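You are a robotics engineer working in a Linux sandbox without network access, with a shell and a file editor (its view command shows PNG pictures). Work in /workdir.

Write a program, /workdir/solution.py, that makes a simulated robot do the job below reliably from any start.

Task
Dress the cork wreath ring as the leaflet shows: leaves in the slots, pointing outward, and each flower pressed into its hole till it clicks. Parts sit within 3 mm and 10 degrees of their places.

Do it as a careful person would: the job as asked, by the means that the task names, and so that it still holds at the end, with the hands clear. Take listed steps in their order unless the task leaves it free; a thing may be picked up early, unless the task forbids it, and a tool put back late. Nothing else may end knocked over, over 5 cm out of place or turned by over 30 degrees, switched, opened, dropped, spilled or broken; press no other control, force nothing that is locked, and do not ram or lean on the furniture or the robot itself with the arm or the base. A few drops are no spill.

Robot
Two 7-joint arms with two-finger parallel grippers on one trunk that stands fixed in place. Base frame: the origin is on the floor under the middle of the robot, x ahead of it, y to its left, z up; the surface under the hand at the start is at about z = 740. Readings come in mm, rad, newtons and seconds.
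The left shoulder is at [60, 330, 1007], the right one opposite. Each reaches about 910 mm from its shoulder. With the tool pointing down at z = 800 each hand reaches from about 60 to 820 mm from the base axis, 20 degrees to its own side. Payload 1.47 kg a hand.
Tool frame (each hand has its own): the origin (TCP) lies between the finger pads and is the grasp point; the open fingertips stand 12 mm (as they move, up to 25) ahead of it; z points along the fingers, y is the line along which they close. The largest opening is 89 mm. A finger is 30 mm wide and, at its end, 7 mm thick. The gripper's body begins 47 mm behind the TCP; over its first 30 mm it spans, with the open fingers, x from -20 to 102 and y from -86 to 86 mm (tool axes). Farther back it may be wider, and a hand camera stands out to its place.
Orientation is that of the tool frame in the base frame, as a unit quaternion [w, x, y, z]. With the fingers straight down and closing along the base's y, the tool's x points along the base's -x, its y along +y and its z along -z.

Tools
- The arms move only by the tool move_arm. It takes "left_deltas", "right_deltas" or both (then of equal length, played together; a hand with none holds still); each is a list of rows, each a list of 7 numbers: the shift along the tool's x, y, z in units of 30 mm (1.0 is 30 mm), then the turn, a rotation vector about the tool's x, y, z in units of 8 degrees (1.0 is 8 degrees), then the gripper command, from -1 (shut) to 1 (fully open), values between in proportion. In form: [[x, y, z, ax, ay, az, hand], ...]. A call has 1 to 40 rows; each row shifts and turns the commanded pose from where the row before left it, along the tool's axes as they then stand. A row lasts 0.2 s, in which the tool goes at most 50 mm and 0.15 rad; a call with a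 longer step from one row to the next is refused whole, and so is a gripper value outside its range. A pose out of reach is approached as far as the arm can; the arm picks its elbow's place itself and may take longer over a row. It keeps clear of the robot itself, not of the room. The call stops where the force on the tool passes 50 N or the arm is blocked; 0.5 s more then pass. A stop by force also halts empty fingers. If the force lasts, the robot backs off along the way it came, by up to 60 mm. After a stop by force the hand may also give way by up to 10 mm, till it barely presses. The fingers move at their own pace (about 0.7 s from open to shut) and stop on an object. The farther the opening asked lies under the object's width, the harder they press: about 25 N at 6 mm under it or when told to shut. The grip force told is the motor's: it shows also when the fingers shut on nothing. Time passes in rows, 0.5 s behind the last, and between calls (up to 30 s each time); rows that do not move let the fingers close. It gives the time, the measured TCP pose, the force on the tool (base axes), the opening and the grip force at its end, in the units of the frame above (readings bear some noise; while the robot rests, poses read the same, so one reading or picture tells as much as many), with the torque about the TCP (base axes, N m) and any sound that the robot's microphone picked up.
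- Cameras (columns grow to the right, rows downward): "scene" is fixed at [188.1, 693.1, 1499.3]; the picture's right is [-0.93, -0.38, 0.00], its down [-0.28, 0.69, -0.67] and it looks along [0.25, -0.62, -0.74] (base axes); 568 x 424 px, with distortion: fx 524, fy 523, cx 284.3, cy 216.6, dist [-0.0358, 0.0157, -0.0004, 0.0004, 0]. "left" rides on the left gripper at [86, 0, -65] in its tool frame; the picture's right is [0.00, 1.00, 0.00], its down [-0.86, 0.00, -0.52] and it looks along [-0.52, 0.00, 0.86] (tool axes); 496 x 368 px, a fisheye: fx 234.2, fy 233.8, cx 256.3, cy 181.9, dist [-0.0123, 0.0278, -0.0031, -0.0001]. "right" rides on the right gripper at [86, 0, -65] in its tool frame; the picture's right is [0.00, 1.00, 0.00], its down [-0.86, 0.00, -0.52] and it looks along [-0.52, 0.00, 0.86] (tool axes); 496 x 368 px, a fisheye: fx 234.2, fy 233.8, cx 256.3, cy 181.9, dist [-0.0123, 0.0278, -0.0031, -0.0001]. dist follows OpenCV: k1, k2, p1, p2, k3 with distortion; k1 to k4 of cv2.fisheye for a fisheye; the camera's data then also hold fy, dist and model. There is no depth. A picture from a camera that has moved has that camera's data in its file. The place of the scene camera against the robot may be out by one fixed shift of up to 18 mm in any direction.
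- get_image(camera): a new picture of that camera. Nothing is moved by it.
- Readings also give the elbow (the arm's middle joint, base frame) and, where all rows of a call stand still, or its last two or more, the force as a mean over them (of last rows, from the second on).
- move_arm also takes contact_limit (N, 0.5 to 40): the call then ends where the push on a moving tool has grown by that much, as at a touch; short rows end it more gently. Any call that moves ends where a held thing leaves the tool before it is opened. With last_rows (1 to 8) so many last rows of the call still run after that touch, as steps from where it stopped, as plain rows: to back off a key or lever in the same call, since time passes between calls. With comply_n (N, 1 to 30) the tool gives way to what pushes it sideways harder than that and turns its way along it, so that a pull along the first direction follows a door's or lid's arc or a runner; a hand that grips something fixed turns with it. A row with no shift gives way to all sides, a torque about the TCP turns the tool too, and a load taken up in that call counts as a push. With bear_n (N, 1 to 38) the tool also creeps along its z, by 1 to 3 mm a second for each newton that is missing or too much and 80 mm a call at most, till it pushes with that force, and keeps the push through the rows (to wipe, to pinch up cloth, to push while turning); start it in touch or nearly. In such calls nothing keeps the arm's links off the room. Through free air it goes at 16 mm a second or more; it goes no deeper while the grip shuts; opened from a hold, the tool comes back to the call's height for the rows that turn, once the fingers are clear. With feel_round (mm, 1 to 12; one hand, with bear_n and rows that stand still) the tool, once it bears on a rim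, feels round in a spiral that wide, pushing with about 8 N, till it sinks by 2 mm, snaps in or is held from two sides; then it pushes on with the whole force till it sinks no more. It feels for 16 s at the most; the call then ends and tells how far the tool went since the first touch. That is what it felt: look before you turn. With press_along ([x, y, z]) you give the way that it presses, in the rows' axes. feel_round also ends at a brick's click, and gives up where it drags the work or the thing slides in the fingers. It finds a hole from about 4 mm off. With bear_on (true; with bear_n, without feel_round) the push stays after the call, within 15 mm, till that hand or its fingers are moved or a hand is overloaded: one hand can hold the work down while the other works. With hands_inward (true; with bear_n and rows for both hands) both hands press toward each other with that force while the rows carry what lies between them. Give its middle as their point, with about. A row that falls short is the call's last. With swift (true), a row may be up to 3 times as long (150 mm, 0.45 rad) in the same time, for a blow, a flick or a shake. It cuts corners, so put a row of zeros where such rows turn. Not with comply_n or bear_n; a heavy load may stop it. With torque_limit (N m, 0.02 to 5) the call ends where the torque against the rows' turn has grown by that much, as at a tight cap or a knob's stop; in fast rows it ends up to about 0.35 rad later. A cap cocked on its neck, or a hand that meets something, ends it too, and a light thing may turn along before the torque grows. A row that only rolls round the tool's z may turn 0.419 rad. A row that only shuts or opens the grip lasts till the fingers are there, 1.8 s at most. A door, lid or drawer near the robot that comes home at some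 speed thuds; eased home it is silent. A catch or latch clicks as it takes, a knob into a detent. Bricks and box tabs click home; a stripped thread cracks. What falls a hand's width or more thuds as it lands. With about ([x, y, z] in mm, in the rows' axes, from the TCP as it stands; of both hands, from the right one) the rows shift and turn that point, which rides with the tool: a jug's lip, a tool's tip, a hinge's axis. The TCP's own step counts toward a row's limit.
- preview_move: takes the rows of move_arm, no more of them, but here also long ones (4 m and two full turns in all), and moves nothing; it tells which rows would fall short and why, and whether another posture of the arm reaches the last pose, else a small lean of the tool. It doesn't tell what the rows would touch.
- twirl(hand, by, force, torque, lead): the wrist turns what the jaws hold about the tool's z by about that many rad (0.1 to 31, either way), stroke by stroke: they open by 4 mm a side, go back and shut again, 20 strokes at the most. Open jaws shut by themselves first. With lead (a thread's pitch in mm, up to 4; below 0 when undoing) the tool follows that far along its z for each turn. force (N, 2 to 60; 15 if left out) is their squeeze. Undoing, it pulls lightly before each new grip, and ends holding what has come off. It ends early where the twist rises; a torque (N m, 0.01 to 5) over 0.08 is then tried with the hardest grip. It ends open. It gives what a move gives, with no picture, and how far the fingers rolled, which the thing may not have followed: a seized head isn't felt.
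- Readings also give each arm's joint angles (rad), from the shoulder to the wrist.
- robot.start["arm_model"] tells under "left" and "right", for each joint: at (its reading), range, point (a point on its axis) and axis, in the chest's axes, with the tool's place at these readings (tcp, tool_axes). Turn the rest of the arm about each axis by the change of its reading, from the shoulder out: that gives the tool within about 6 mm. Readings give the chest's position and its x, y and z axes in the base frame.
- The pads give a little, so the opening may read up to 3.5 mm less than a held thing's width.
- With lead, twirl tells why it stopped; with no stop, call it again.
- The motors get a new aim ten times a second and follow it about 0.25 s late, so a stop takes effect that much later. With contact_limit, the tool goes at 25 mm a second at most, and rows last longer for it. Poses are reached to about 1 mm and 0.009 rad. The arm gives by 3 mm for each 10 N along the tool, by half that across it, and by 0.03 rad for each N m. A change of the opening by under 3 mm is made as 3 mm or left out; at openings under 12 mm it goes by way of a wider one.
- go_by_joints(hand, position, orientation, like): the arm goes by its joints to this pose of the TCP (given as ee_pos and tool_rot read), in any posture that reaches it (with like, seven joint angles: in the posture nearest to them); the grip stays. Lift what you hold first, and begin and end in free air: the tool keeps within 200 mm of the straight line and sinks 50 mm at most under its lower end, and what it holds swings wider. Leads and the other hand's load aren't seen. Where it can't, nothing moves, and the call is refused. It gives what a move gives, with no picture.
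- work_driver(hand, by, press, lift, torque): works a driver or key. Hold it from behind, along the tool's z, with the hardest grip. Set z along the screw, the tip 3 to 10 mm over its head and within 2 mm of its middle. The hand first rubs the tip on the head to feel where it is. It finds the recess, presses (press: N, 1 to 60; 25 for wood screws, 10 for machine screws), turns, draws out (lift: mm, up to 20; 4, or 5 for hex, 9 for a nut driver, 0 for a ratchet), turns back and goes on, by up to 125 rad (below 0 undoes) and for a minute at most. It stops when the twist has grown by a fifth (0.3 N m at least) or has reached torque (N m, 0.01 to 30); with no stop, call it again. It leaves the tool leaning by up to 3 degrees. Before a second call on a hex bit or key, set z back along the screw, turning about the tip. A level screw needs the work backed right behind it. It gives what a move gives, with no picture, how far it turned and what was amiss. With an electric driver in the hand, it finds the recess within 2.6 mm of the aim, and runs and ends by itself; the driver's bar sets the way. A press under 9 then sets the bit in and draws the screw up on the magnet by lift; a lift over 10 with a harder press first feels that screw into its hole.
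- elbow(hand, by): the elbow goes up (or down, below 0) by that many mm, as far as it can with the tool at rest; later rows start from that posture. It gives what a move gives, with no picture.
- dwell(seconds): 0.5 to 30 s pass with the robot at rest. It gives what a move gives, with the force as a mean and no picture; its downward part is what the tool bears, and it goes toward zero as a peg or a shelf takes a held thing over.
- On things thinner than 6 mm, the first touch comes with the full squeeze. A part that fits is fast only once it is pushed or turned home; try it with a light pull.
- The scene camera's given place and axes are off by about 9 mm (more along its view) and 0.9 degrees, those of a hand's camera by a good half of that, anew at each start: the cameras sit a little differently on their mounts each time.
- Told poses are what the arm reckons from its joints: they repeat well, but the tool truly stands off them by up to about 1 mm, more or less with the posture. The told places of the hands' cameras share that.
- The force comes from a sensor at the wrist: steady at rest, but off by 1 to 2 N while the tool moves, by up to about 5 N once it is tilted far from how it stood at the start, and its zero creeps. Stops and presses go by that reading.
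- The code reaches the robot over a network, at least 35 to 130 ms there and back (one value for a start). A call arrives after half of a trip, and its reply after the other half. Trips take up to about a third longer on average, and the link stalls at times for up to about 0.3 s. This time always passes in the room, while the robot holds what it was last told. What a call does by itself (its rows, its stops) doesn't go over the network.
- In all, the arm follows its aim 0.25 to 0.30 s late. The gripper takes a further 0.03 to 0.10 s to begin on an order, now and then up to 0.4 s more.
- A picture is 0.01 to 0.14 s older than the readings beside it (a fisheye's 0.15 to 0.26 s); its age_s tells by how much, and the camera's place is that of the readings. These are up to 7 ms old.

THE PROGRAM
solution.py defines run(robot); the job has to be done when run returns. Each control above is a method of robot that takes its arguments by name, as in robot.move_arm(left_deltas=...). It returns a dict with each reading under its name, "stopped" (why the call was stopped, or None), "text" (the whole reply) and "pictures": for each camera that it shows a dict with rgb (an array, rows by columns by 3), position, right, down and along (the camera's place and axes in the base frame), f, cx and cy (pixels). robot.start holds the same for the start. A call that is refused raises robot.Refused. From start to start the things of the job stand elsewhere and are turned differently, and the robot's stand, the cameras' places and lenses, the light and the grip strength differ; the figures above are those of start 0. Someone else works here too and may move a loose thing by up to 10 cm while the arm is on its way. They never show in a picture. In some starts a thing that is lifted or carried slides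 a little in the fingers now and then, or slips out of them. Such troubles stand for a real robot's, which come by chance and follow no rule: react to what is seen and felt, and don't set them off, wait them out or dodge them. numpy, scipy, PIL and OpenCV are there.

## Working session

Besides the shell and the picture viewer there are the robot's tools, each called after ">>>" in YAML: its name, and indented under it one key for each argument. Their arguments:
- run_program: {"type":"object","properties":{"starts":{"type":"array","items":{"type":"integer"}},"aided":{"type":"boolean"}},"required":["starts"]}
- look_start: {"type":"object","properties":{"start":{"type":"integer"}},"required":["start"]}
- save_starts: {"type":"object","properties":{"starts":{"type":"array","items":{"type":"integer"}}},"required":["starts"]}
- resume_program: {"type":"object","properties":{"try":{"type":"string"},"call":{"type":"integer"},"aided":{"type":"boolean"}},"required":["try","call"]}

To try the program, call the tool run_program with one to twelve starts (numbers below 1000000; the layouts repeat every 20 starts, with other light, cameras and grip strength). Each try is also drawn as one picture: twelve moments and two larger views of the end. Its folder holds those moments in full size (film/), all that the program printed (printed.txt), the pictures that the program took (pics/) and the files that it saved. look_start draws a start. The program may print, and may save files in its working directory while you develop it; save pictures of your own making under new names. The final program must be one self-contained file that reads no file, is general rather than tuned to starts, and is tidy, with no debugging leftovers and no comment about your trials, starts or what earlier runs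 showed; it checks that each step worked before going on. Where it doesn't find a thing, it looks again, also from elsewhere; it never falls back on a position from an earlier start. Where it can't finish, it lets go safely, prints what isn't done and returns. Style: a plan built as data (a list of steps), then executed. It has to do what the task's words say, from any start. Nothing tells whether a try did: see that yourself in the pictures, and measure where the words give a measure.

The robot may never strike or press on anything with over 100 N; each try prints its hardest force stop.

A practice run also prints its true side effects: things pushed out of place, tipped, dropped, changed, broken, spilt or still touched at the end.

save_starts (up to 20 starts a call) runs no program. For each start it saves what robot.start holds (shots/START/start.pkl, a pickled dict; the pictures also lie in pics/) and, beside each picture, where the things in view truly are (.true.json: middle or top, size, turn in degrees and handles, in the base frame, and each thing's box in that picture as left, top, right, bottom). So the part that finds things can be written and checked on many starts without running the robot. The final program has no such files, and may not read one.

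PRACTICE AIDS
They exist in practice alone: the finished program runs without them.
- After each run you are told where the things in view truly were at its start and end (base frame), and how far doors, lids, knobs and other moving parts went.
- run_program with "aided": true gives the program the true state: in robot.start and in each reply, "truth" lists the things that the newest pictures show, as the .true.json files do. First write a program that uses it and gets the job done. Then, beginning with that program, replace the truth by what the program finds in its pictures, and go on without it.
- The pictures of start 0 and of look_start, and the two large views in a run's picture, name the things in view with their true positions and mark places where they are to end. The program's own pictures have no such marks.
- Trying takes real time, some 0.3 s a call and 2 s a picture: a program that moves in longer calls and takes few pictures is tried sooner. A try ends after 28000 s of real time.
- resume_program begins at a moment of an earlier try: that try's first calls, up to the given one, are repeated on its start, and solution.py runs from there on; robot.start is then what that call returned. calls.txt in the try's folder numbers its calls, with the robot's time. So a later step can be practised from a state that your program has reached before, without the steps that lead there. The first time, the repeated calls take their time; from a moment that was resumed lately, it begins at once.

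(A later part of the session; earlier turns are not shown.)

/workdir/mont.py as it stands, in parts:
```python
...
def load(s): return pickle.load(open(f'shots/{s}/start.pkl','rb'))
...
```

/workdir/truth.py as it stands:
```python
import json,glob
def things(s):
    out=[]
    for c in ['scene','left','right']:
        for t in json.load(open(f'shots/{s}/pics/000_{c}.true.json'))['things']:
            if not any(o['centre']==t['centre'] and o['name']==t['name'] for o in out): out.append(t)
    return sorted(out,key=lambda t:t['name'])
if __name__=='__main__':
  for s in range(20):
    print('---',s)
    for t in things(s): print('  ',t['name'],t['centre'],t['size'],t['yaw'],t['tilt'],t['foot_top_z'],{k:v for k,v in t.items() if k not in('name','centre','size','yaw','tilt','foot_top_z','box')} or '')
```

```bash
cd /workdir; ls -R runs; python3 -c "
import pickle,cv2
s=pickle.load(open('shots/1/start.pkl','rb'))
im=s['pictures']['scene']['rgb']
cv2.imwrite('v/a.png',cv2.resize(im[40:290,180:480],None,fx=5,fy=5,interpolation=cv2.INTER_CUBIC)[:,:,::-1])
s=pickle.load(open('shots/0/start.pkl','rb'))
im=s['pictures']['scene']['rgb']
cv2.imwrite('v/b.png',cv2.resize(im[0:260,0:270],None,fx=5,fy=5,interpolation=cv2.INTER_CUBIC)[:,:,::-1])
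"; python3 - <<'E'
from truth import things
import collections
c=collections.Counter()
for s in range(20):
    T=things(s)
    r=[t for t in T if 'ring' in t['name']][0]
    print(s,len(T),r['centre'],r['yaw'],[ (t['tilt'],t['centre'][2]) for t in T if 'leaf' in t['name'] and (t['tilt']>0 or t['centre'][2]!=759)],[ (t['name'][6],t['tilt'],t['centre'][2]) for t in T if 'paper' in t['name'] and t['centre'][2]!=769])
E
```

```text
runs:
002_start1

runs/002_start1:
pics

runs/002_start1/pics:
000_left.json
000_left.png
000_right.json
000_right.png
000_scene.json
000_scene.png
0 16 [405.0, -29.0, 757.0] -19.0 [(0, 754.0), (172, 751.0)] [('d', 0, 765.0), ('p', 54, 756.0), ('p', 0, 765.0), ('r', 0, 765.0), ('r', 53, 756.0)]
1 16 [413.0, 34.0, 757.0] -97.0 [(18, 747.0), (18, 747.0)] [('d', 0, 765.0), ('p', 0, 765.0), ('r', 0, 765.0), ('r', 88, 762.0)]
2 16 [574.0, 136.0, 757.0] -175.0 [(18, 747.0)] [('p', 0, 765.0), ('p', 0, 765.0), ('r', 0, 765.0), ('r', 0, 765.0)]
3 16 [456.0, -20.0, 757.0] 24.0 [(18, 747.0), (0, 754.0)] [('d', 54, 756.0), ('d', 0, 765.0), ('p', 53, 756.0), ('r', 0, 765.0)]
4 16 [480.0, 85.0, 757.0] -157.0 [(172, 751.0), (18, 747.0), (18, 747.0)] [('d', 0, 765.0), ('d', 0, 765.0), ('p', 0, 765.0), ('p', 54, 756.0), ('r', 0, 765.0)]
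5 16 [464.0, 18.0, 757.0] 116.0 [(18, 747.0), (18, 747.0), (0, 754.0)] [('d', 0, 765.0), ('p', 0, 765.0), ('p', 54, 756.0), ('r', 54, 756.0)]
6 16 [645.0, 19.0, 757.0] 3.0 [(1, 754.0), (18, 747.0), (172, 751.0)] [('p', 0, 765.0), ('p', 0, 765.0), ('r', 0, 765.0), ('r', 0, 765.0)]
7 16 [567.0, 56.0, 757.0] -69.0 [(18, 747.0), (18, 747.0), (1, 754.0)] [('d', 0, 765.0), ('p', 0, 765.0), ('r', 0, 765.0)]
8 16 [458.0, 58.0, 757.0] 9.0 [(18, 747.0), (18, 747.0)] [('d', 0, 765.0), ('p', 0, 765.0), ('r', 0, 765.0)]
9 16 [523.0, 90.0, 757.0] -174.0 [(18, 747.0), (0, 754.0), (172, 751.0)] [('p', 0, 765.0), ('p', 0, 765.0), ('r', 0, 765.0)]
10 16 [511.0, 22.0, 757.0] -171.0 [(18, 747.0), (0, 754.0)] [('d', 0, 765.0), ('p', 54, 756.0), ('p', 0, 765.0), ('p', 0, 765.0), ('r', 0, 765.0), ('r', 0, 765.0)]
11 16 [454.0, 134.0, 757.0] -87.0 [(18, 747.0), (18, 747.0)] [('d', 54, 756.0), ('p', 0, 765.0), ('p', 0, 765.0), ('r', 0, 765.0), ('r', 54, 756.0)]
12 16 [563.0, -22.0, 757.0] 57.0 [(18, 747.0)] [('d', 0, 765.0), ('p', 0, 765.0), ('r', 0, 765.0)]
13 16 [531.0, -52.0, 757.0] 9.0 [(18, 747.0), (172, 751.0)] [('d', 0, 765.0), ('d', 0, 765.0), ('p', 0, 765.0), ('p', 54, 756.0), ('r', 0, 765.0)]
14 16 [439.0, 124.0, 757.0] 174.0 [(18, 747.0), (18, 747.0), (172, 751.0)] [('d', 0, 765.0), ('p', 0, 765.0), ('p', 0, 765.0), ('r', 0, 765.0)]
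15 16 [536.0, -79.0, 757.0] 24.0 [(172, 751.0), (18, 747.0), (18, 747.0), (0, 754.0)] [('d', 54, 756.0), ('p', 0, 765.0), ('r', 0, 765.0)]
16 16 [491.0, -34.0, 757.0] -19.0 [(18, 747.0), (18, 747.0), (0, 754.0)] [('d', 54, 756.0), ('p', 0, 765.0), ('r', 54, 756.0), ('r', 54, 756.0)]
17 16 [580.0, 50.0, 757.0] 161.0 [(18, 747.0), (90, 753.0), (0, 754.0)] [('p', 54, 756.0), ('p', 0, 765.0), ('p', 54, 756.0), ('r', 54, 756.0)]
18 16 [464.0, 45.0, 757.0] -74.0 [(172, 751.0), (18, 747.0), (18, 747.0)] [('p', 0, 765.0), ('p', 0, 765.0), ('r', 54, 756.0)]
19 16 [454.0, 4.0, 757.0] 148.0 [(172, 751.0), (18, 747.0), (172, 751.0)] [('d', 0, 765.0), ('p', 0, 765.0), ('p', 0, 765.0), ('r', 0, 765.0)]
```

View /workdir/runs/002_start1/pics/000_scene.png

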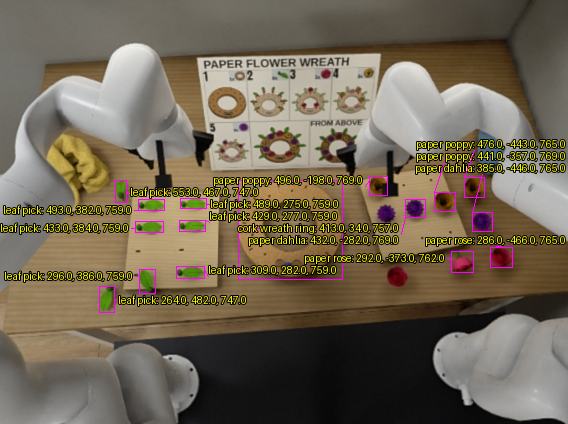

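View /workdir/v/b.png

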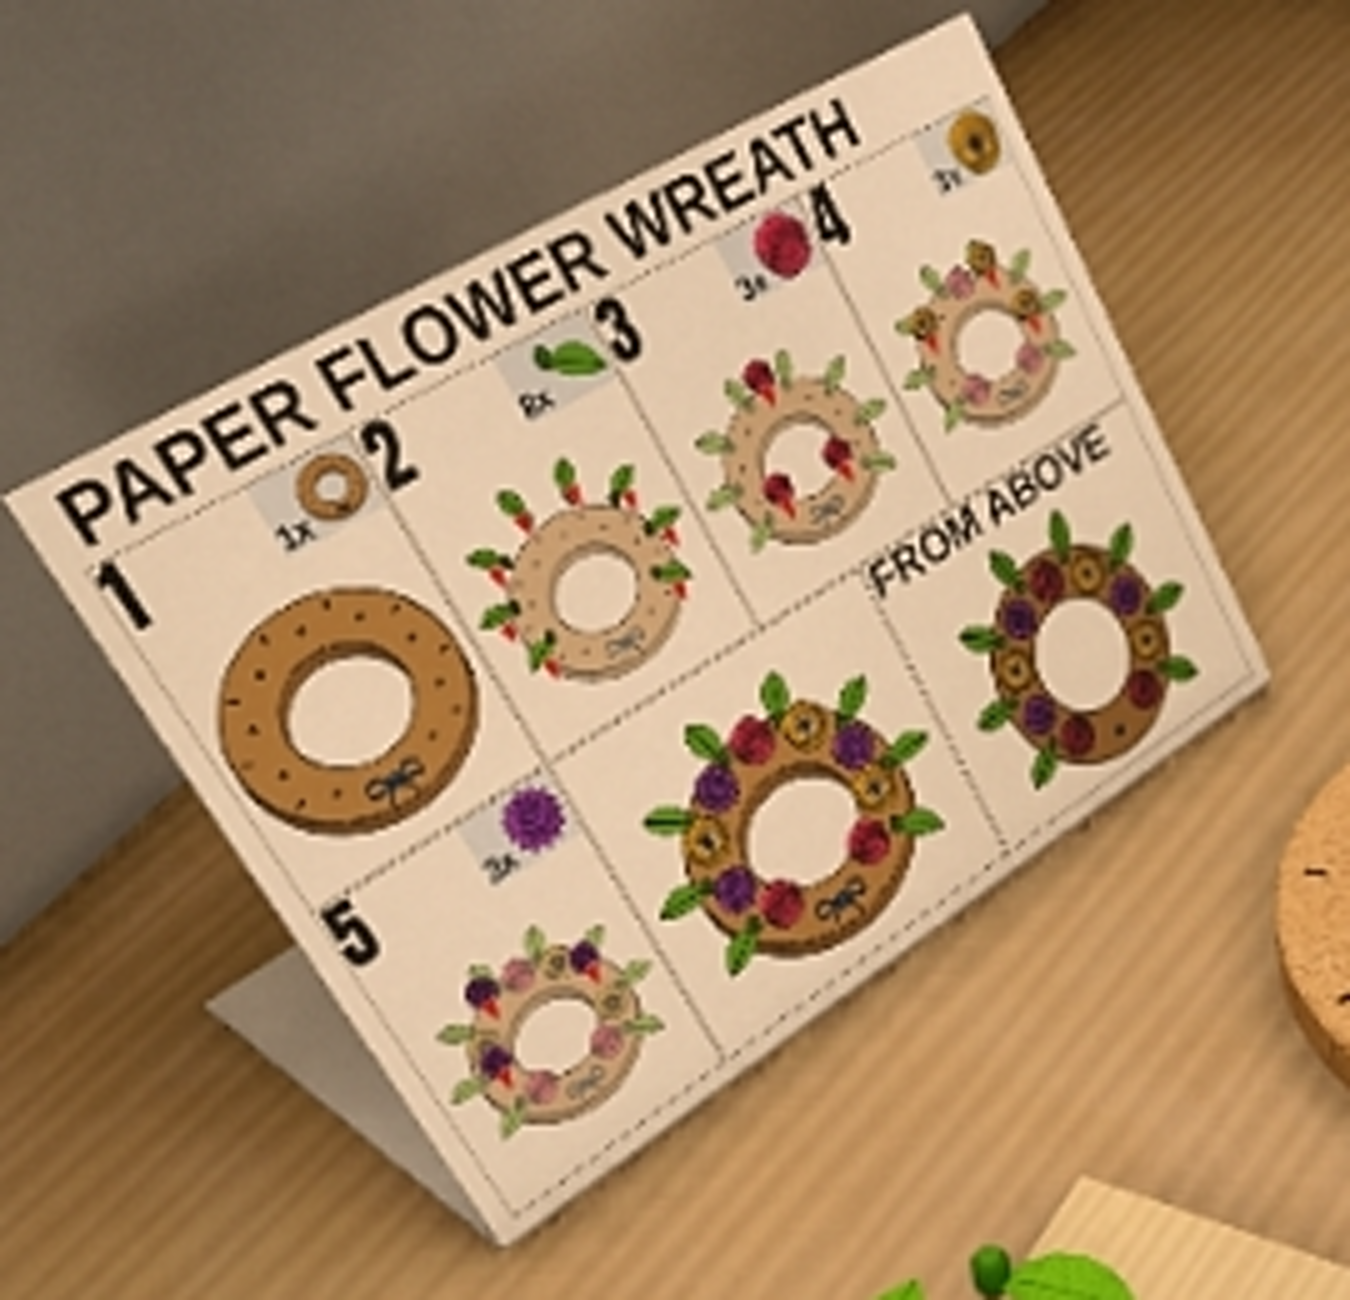

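View /workdir/v/scene8.png

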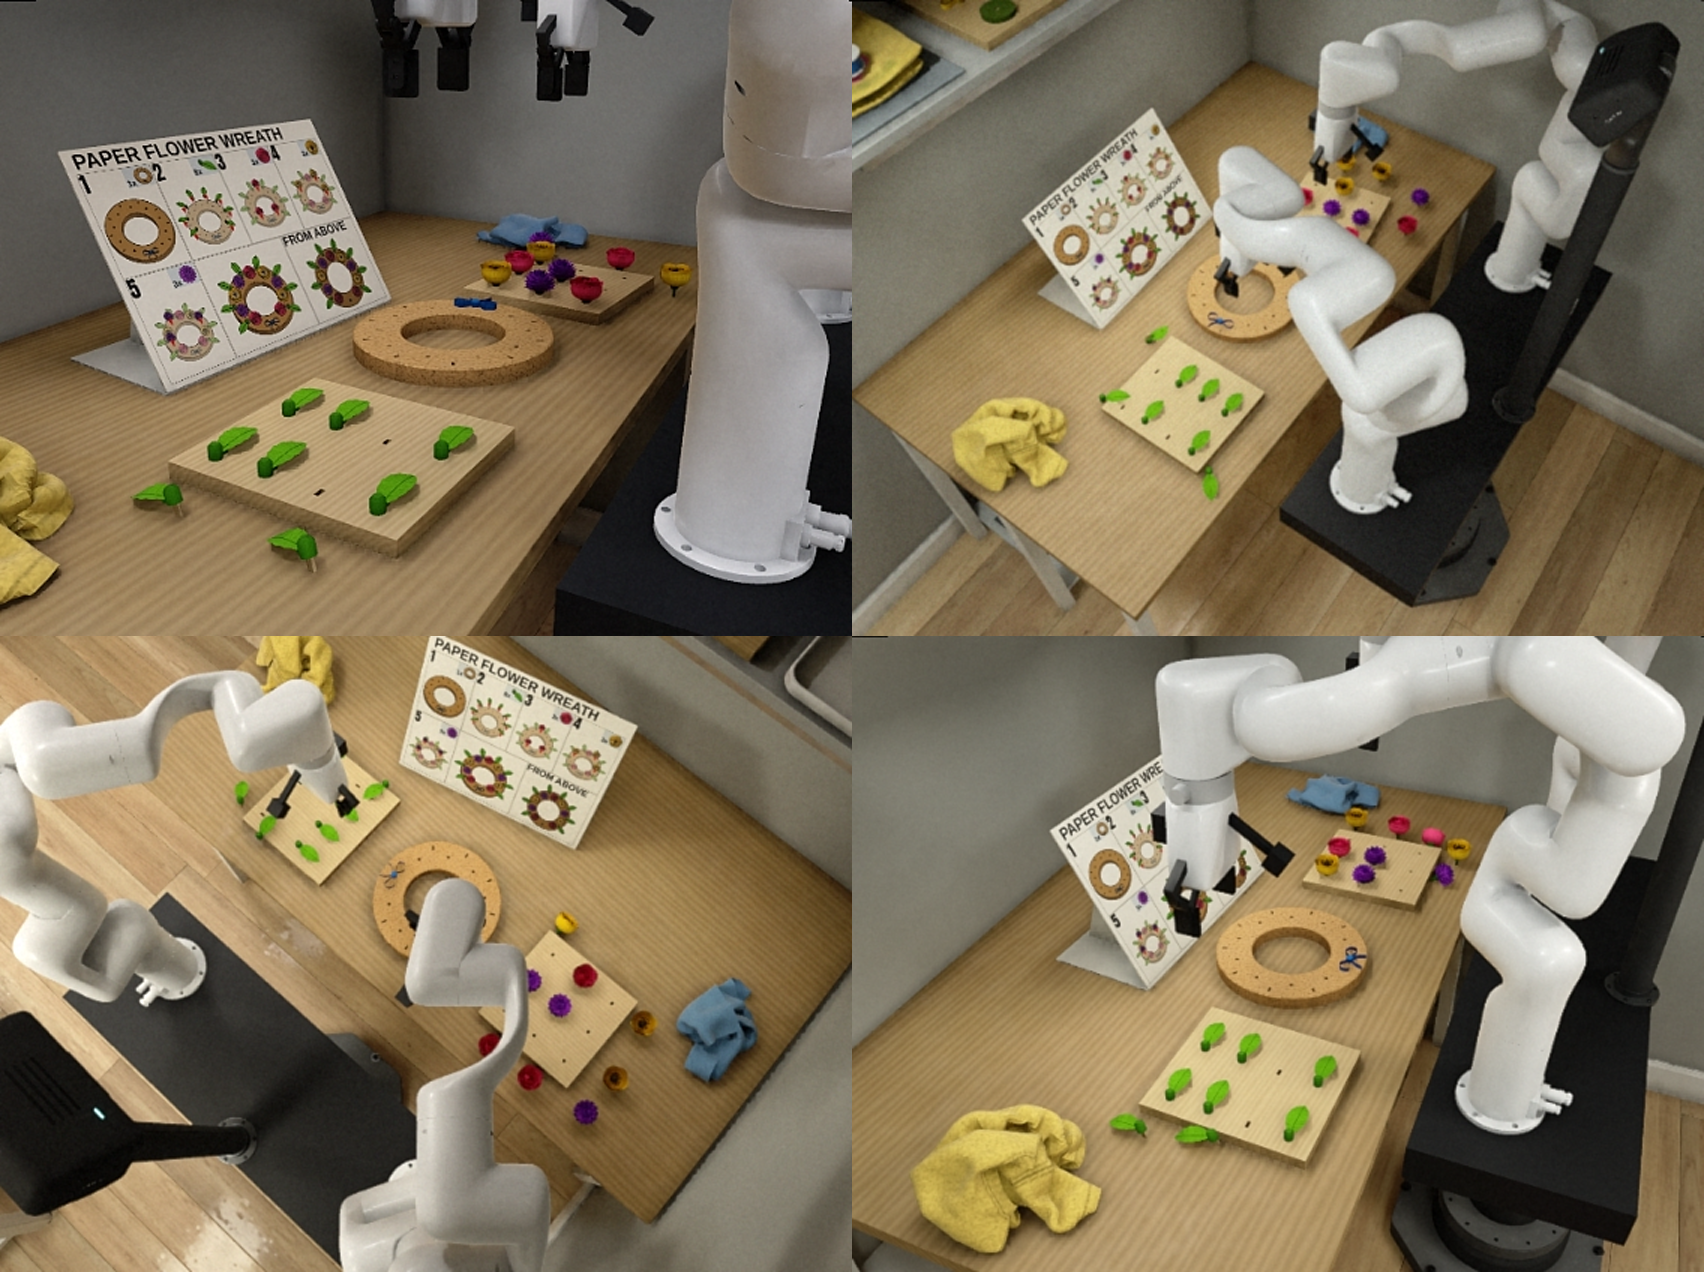

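View /workdir/v/scene12.png

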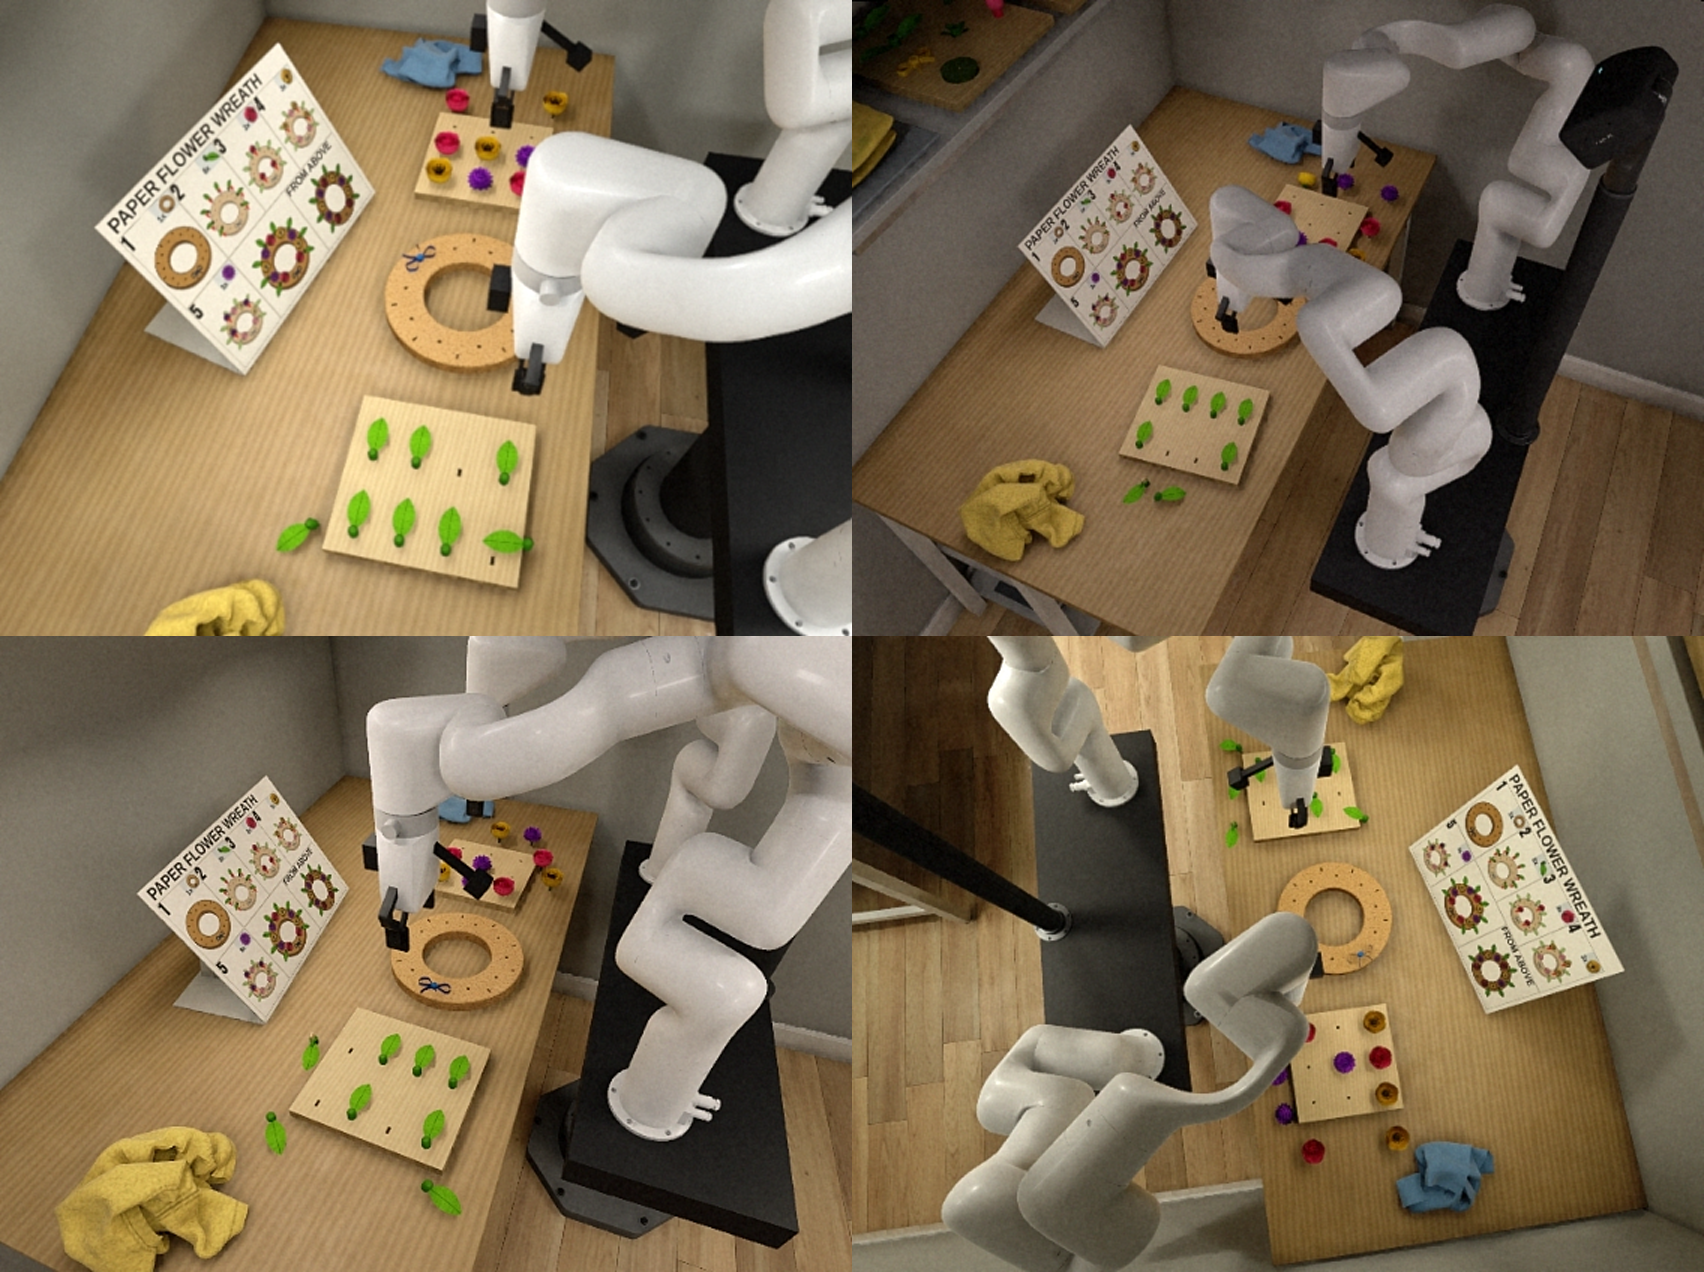

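View /workdir/v/scene16.png

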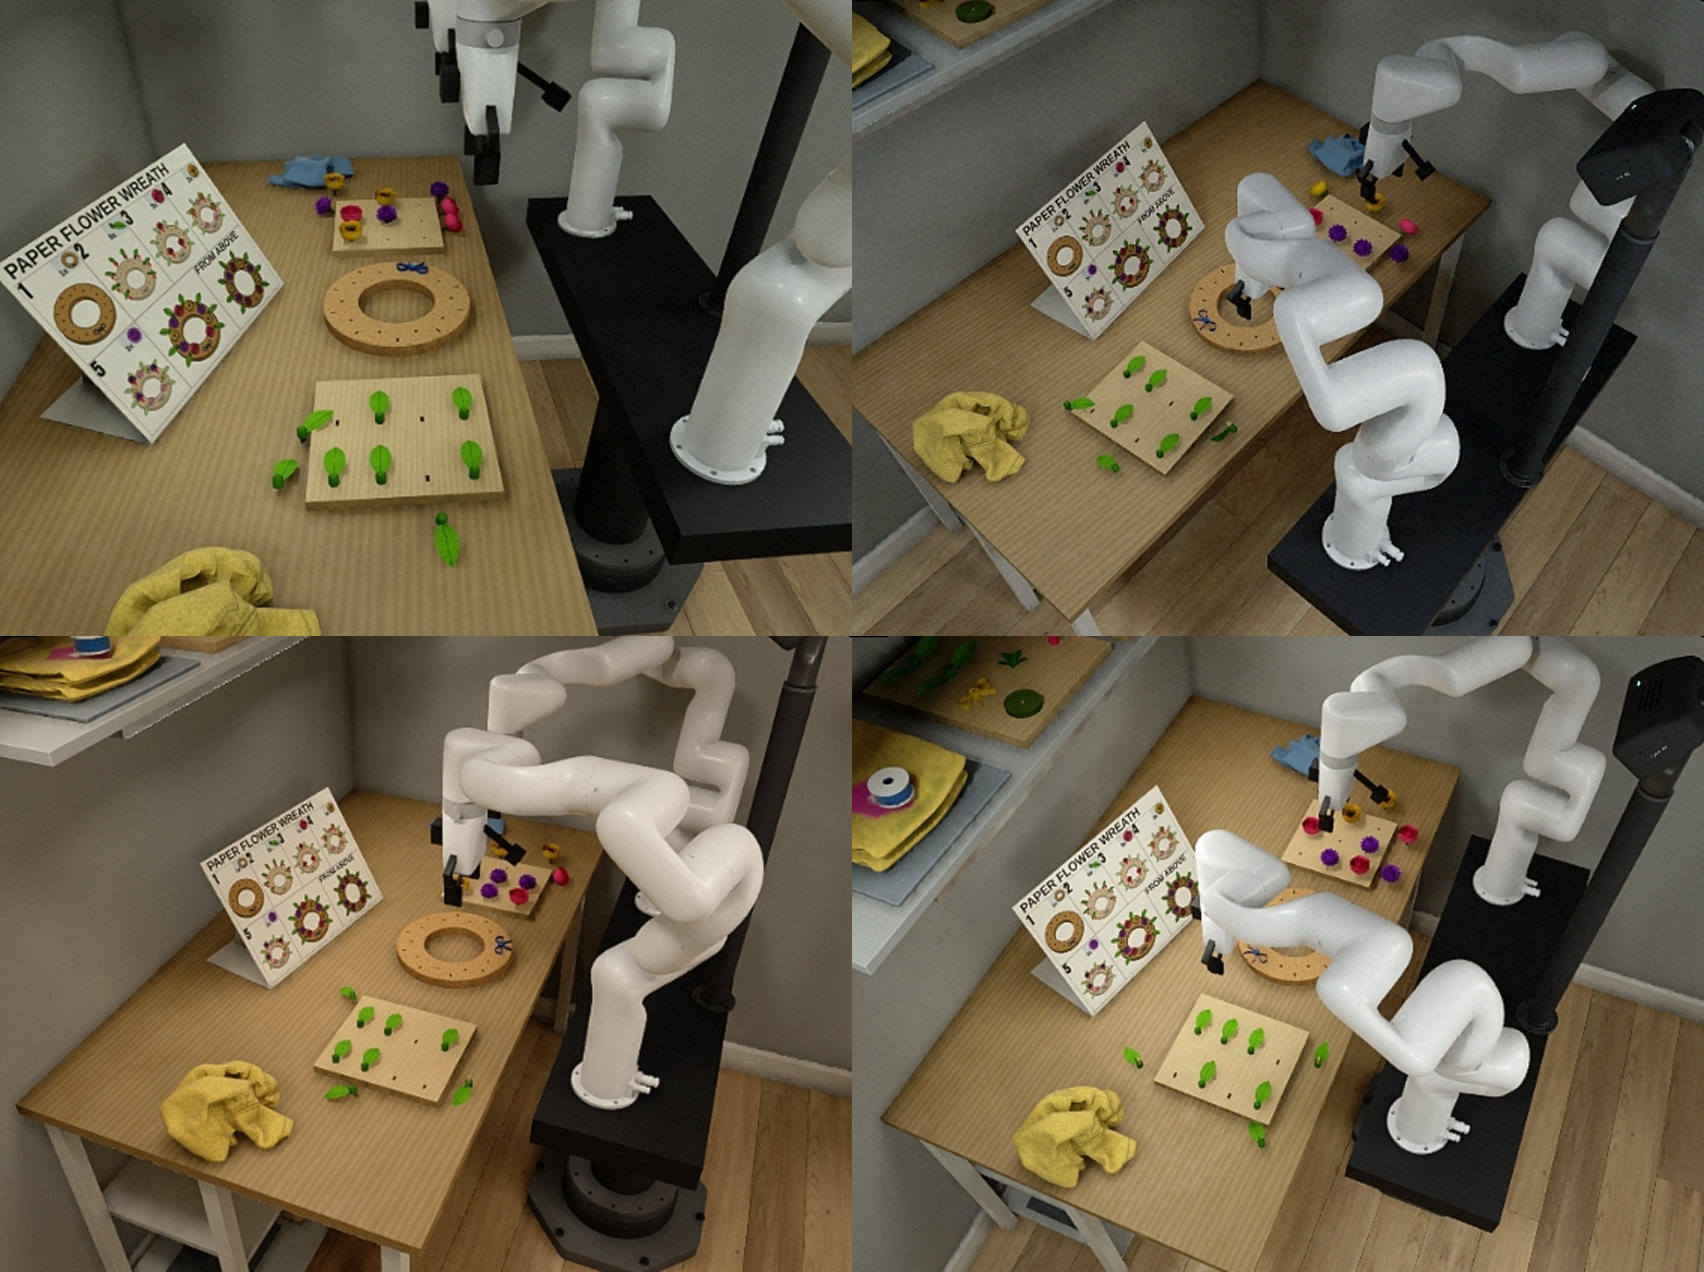

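```bash
cd /workdir; cat > lib0.py <<'E'
import numpy as np, pickle, os
from scipy.spatial.transform import Rotation as Rot
def q2R(q): return Rot.from_quat([q[1],q[2],q[3],q[0]]).as_matrix()
def R2q(R):
    q=Rot.from_matrix(R).as_quat(); return [float(q[3]),float(q[0]),float(q[1]),float(q[2])]
def rz(a): return Rot.from_rotvec([0,0,np.radians(a)]).as_matrix()
def ry(a): return Rot.from_rotvec([0,np.radians(a),0]).as_matrix()
def rx(a): return Rot.from_rotvec([np.radians(a),0,0]).as_matrix()
DOWN=np.diag([-1.,1,-1])
def down(yaw=0,pitch=0,roll=0): return rz(yaw)@DOWN@ry(pitch)@rx(roll)
class Bot:
    def __init__(s,robot):
        s.r=robot; s.last=robot.start; s.grip={h:2*robot.start[h+'_opening']/89-1 for h in('left','right')}; s.log=[]
        s.grip={h:min(1,g) for h,g in s.grip.items()}
    def pose(s,h): return np.array(s.last[h+'_ee_pos'],float),q2R(s.last[h+'_tool_rot'])
    def rows(s,h,p,R,step=40,astep=0.13,g=None,p0=None,R0=None):
        if p0 is None: p0,R0=s.pose(h)
        p=np.array(p,float)
        rv=Rot.from_matrix(R0.T@R).as_rotvec()
        n=int(max(1,np.ceil(np.linalg.norm(p-p0)/step),np.ceil(np.linalg.norm(rv)/astep)))
        out=[];Rc=R0
        for i in range(n):
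            out.append([float(x) for x in list(Rc.T@(p-p0)/n/30)+list(np.degrees(rv/n)/8)+[s.grip[h] if g is None else g]])
            Rc=Rc@Rot.from_rotvec(rv/n).as_matrix()
        return out
    def move(s,h,rows,**k):
        for i in range(0,len(rows),40):
            s.last=s.r.move_arm(**{h+'_deltas':rows[i:i+40]},**k)
            if s.last['stopped']: print('STOP',s.last['stopped']); break
        s.grip[h]=rows[-1][6]
        return s.last
    def go(s,h,p,R,step=40,g=None,**k):
        r=s.move(h,s.rows(h,p,R,step,g=g),**k)
        pp,RR=s.pose(h)
        e=np.linalg.norm(pp-p); a=np.degrees(np.linalg.norm(Rot.from_matrix(RR.T@R).as_rotvec()))
        if e>1.5 or a>1: print('off',h,np.round(pp-p,1),round(a,1))
        return r
    def hand(s,h,w):
        return s.move(h,[[0,0,0,0,0,0,2*w/89-1]])
    def snap(s,cam,tag=''):
        r=s.r.get_image(camera=cam)
        s.log.append(dict(tag=tag,cam=cam,pic=r['pictures'][cam],state={k:v for k,v in s.last.items() if k!='pictures'},truth=r.get('truth')))
        return r
    def lookat(s,h,target,dist,yaw=0,pitch=0,tag=''):
        R=down(yaw,pitch); c=np.array([86,0,-65.]); al=np.array([-.518,0,.855])
        p=np.array(target)-R@(c+al*dist)
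        s.go(h,p,R); return s.snap(h,tag)
    def save(s,name):
        pickle.dump(s.log,open(name,'wb'))
E
cat > solution.py <<'E'
import sys,os,time
sys.path.insert(0,'/workdir')
from lib0 import *
def run(robot):
    print(os.getcwd(), dir(robot))
    b=Bot(robot)
    t=time.time()
    r=b.go('left',[400,100,1000],down())
    print(r['text'],r.keys(),r['pictures'].keys(),time.time()-t)
    r=b.snap('left'); print(r['text'],r.keys(),time.time()-t)
    b.go('right',[400,-350,1050],down())
    b.lookat('left',[405,-29,762],260,0,-31,'ring')
    b.lookat('left',[405,-29,762],200,0,0,'ring')
    b.lookat('left',[690,30,860],260,0,-60,'leaflet')
    b.go('left',[450,250,1000],down())
    b.lookat('left',[568,266,751],150,0,0,'leafud')
    b.lookat('left',[568,266,751],150,-60,0,'leafud')
    b.lookat('left',[517,406,754],150,0,0,'leaf')
    b.lookat('left',[435,350,759],150,0,0,'leaf')
    b.lookat('left',[293,219,759],150,0,0,'leaf')
    b.lookat('right',[538,-252,756],160,0,0,'poppy')
    b.lookat('right',[405,-350,769],160,0,0,'dahlia')
    b.lookat('right',[387,-512,765],160,0,0,'dahlia')
    b.lookat('right',[276,-360,765],160,0,0,'rose')
    b.lookat('right',[273,-258,756],160,0,0,'rose')
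    b.save('log.pkl')
E
```

```text
(no output)
```

>>> run_program:
  starts: [0]
  aided: true

```text
start 0: the program ran to its end; ended at 33 s after 30 calls; force stops 0; side effects: none; picture: runs/003_start0/film.png
truly, at the start (base frame, mm): cork wreath ring middle [405.0, -29.0, 757.0], turned -19.0 degrees; leaf pick middle [315.0, 350.0, 759.0], turned -90.0 degrees; leaf pick middle [293.0, 219.0, 759.0], turned -46.0 degrees; leaf pick middle [517.0, 406.0, 754.0], turned -70.0 degrees; leaf pick middle [375.0, 243.0, 759.0], turned -90.0 degrees; leaf pick middle [435.0, 350.0, 759.0], turned -90.0 degrees; leaf pick middle [435.0, 243.0, 759.0], turned -90.0 degrees; leaf pick middle [568.0, 266.0, 751.0], turned -89.0 degrees; leaf pick middle [510.0, 233.0, 759.0], turned -177.0 degrees; paper rose middle [276.0, -360.0, 765.0], turned 29.0 degrees; paper poppy middle [538.0, -252.0, 756.0], turned 81.0 degrees; paper dahlia middle [387.0, -512.0, 765.0], turned 149.0 degrees; paper poppy middle [273.0, -518.0, 765.0], turned -143.0 degrees; paper rose middle [273.0, -258.0, 756.0], turned -140.0 degrees; paper dahlia middle [405.0, -350.0, 769.0], turned 110.0 degrees; paper poppy middle [480.0, -425.0, 769.0], turned 150.0 degrees
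truly, at the end (base frame, mm): cork wreath ring middle [405.0, -29.0, 757.0], turned -19.0 degrees; leaf pick middle [315.0, 350.0, 759.0], turned -90.0 degrees; leaf pick middle [293.0, 219.0, 759.0], turned -46.0 degrees; leaf pick middle [517.0, 406.0, 754.0], turned -70.0 degrees; leaf pick middle [375.0, 243.0, 759.0], turned -90.0 degrees; leaf pick middle [435.0, 350.0, 759.0], turned -90.0 degrees; leaf pick middle [435.0, 243.0, 759.0], turned -90.0 degrees; leaf pick middle [568.0, 266.0, 751.0], turned -89.0 degrees; leaf pick middle [510.0, 233.0, 759.0], turned -177.0 degrees; paper rose middle [276.0, -360.0, 765.0], turned 29.0 degrees; paper poppy middle [538.0, -252.0, 756.0], turned 81.0 degrees; paper dahlia middle [387.0, -512.0, 765.0], turned 149.0 degrees; paper poppy middle [273.0, -518.0, 765.0], turned -143.0 degrees; paper rose middle [273.0, -258.0, 756.0], turned -140.0 degrees; paper dahlia middle [405.0, -350.0, 769.0], turned 110.0 degrees; paper poppy middle [480.0, -425.0, 769.0], turned 150.0 degrees
/workdir/runs/003_start0 ['Refused', '__class__', '__delattr__', '__dict__', '__dir__', '__doc__', '__eq__', '__firstlineno__', '__format__', '__ge__', '__getattr__', '__getattribute__', '__getstate__', '__gt__', '__hash__', '__init__', '__init_subclass__', '__le__', '__lt__', '__module__', '__ne__', '__new__', '__reduce__', '__reduce_ex__', '__repr__', '__setattr__', '__sizeof__', '__static_attributes__', '__str__', '__subclasshook__', '__weakref__', '_answer', '_n', 'start']
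time_s: 1.1
left_ee_pos: [400.0, 99.7, 1000.3]
left_tool_rot: [0.0, -0.001, 1.0, 0.0]
left_force: [-0.2, 0.3, 0.1]
left_moment: [-0.04, -0.01, 0.0]
left_opening: 88.9
left_grip_force: 0.1
left_joint angles: [0.553, -0.216, 0.038, 2.175, 0.009, 1.185, -2.553]
left_elbow: [49.0, 335.1, 1304.0]
right_ee_pos: [438.5, -262.6, 1024.0]
right_tool_rot: [0.0, 0.0, 1.0, 0.001]
right_force: [0.0, 0.1, 0.0]
right_moment: [-0.01, 0.0, 0.0]
right_opening: 88.9
right_grip_force: 0.0
right_joint angles: [1.56, -0.805, -1.012, 2.15, -0.658, 1.51, -2.37]
right_elbow: [103.0, -522.0, 1230.0]
left joints allow a turn about the tool's z of: [0.524, -5.76]
chest position: [-0.1, 0.1, 1006.9]
chest axes: [[1.0, 0.0, 0.0001], [0.0, 1.0, 0.0], [-0.0001, 0.0, 1.0]] dict_keys(['stopped', 'text', 'time_s', 'left_ee_pos', 'left_tool_rot', 'left_force', 'left_moment', 'left_opening', 'left_grip_force', 'left_joint angles', 'left_elbow', 'right_ee_pos', 'right_tool_rot', 'right_force', 'right_moment', 'right_opening', 'right_grip_force', 'right_joint angles', 'right_elbow', "left joints allow a turn about the tool's z of", 'chest position', 'chest axes', 'truth', 'pictures']) dict_keys([]) 1.4057984352111816
taken dict_keys(['stopped', 'text', 'taken', 'truth', 'pictures']) 2.8696017265319824
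off left [-1.8 -0.5 -1.2] 0.7
off left [ 0.6  1.2 -0.1] 11.8
off left [1.5 0.2 0.5] 0.4
off right [1.6 0.6 0.8] 0.0
```

```bash
cd /workdir; ls runs/003_start0 runs/003_start0/pics; cat > show.py <<'E'
import pickle,cv2,numpy as np,sys
def mont(ims,out,cols=3,sc=1.0):
    ims=[cv2.resize(i,None,fx=sc,fy=sc,interpolation=cv2.INTER_CUBIC) for i in ims]
    H=max(i.shape[0] for i in ims);W=max(i.shape[1] for i in ims)
    ims=[cv2.copyMakeBorder(i,0,H-i.shape[0],0,W-i.shape[1],cv2.BORDER_CONSTANT) for i in ims]
    while len(ims)%cols: ims.append(np.zeros_like(ims[0]))
    cv2.imwrite(out,np.vstack([np.hstack(ims[i:i+cols]) for i in range(0,len(ims),cols)])[:,:,::-1])
if __name__=='__main__':
    L=pickle.load(open(sys.argv[1],'rb'))
    idx=eval(sys.argv[2]); cols=int(sys.argv[3]); sc=float(sys.argv[4])
    crop=eval(sys.argv[5]) if len(sys.argv)>5 else None
    ims=[]
    for i in idx:
        im=L[i]['pic']['rgb'].copy()
        if crop: im=im[crop[1]:crop[3],crop[0]:crop[2]].copy()
        im=cv2.resize(im,None,fx=sc,fy=sc,interpolation=cv2.INTER_CUBIC)
        cv2.putText(im,f"{i} {L[i]['tag']}",(5,15),0,0.5,(255,255,0),1)
        ims.append(im)
    mont(ims,'v/m.png',cols)
E
python3 show.py runs/003_start0/log.pkl "[1,2,3,4]" 2 1.7
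```

```text
runs/003_start0:
calls.txt
film
film.png
log.pkl
pics
printed.txt
solution.py

runs/003_start0/pics:
000_left.json
000_left.png
000_right.json
000_right.png
000_scene.json
000_scene.png
002_left.json
002_left.png
005_left.json
005_left.png
008_left.json
008_left.png
010_left.json
010_left.png
014_left.json
014_left.png
017_left.json
017_left.png
019_left.json
019_left.png
021_left.json
021_left.png
024_left.json
024_left.png
026_right.json
026_right.png
028_right.json
028_right.png
031_right.json
031_right.png
033_right.json
033_right.png
035_right.json
035_right.png
```

View /workdir/v/m.png

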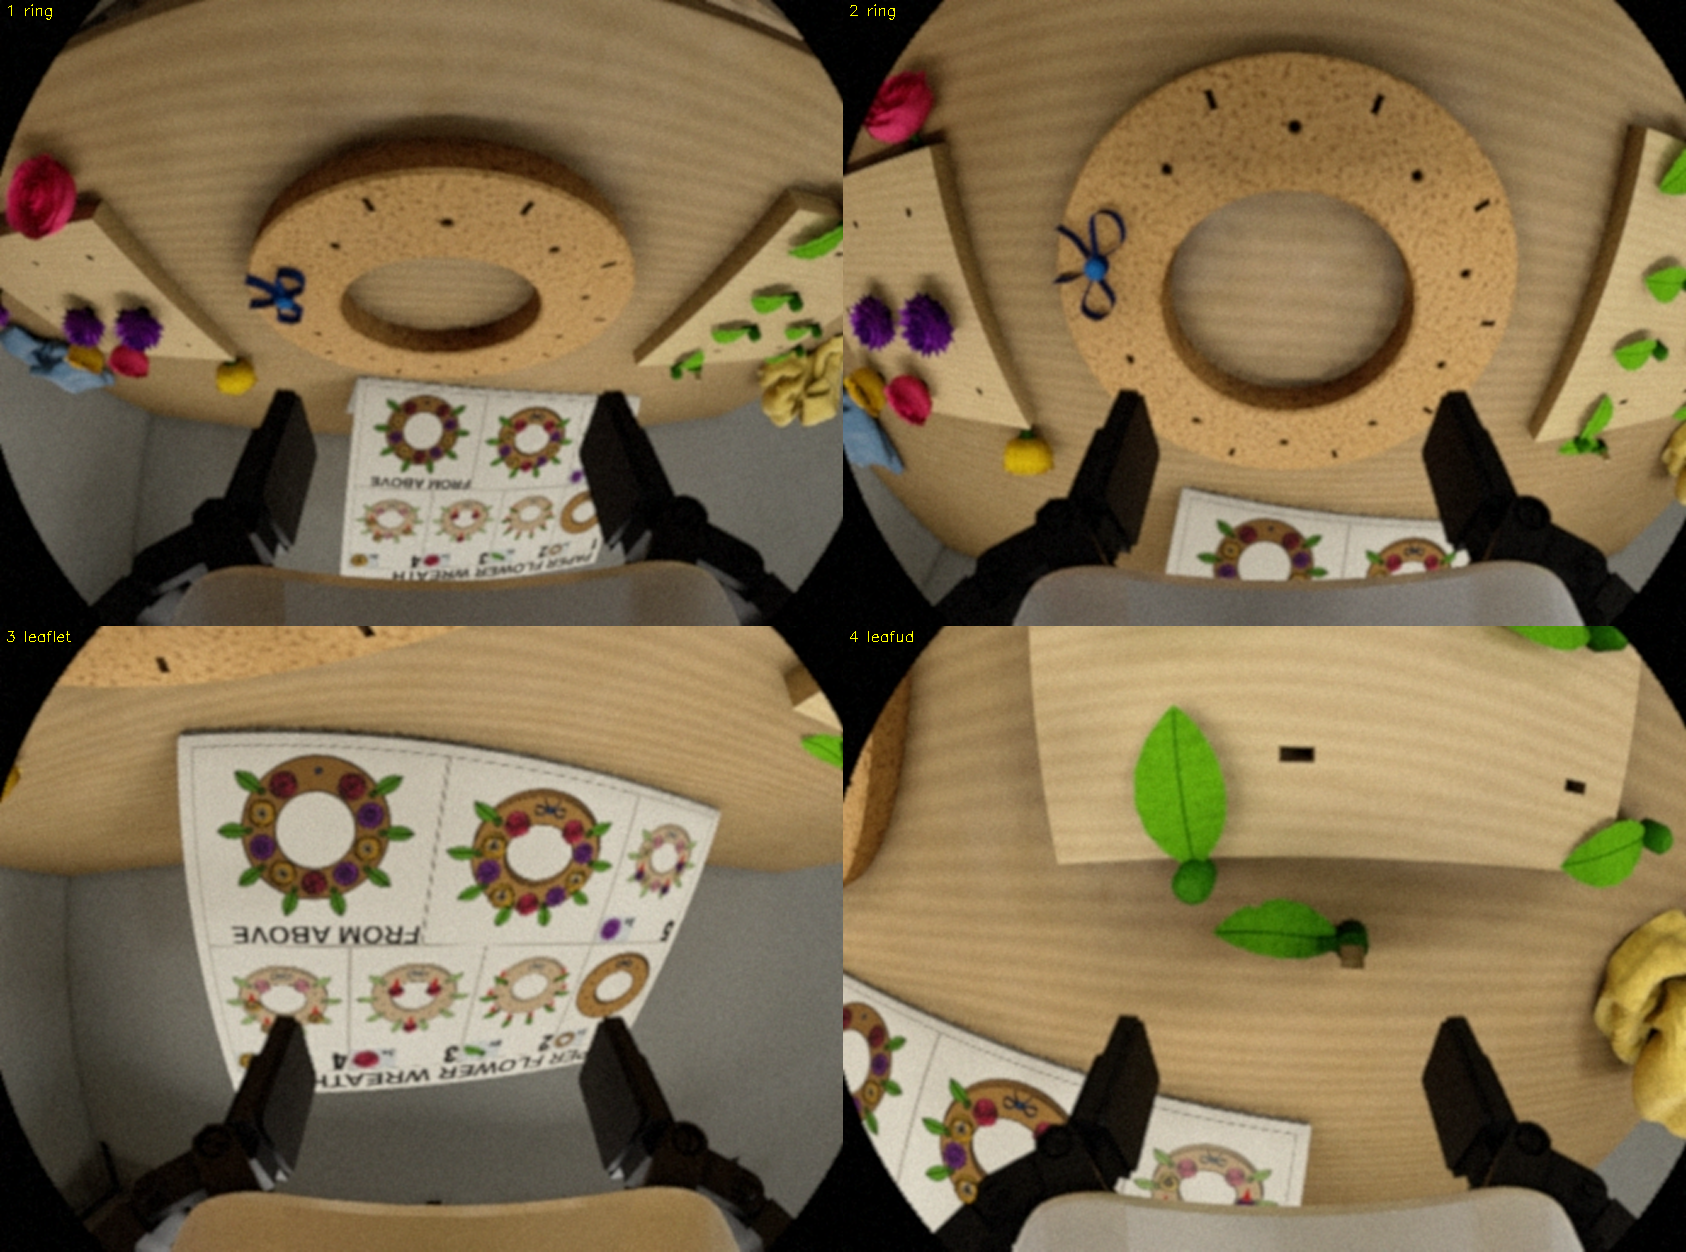

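```bash
cd /workdir; python3 show.py runs/003_start0/log.pkl "[5,6,7,8,9,10,11,12,13]" 3 3 "(160,90,350,270)"; cat runs/003_start0/calls.txt | head -8
```

```text
1 1.1 s move_arm
2 1.1 s get_image
3 2.4 s move_arm
4 4.2 s move_arm
5 4.2 s get_image
6 5.8 s move_arm
7 5.9 s get_image
8 8.5 s move_arm
```

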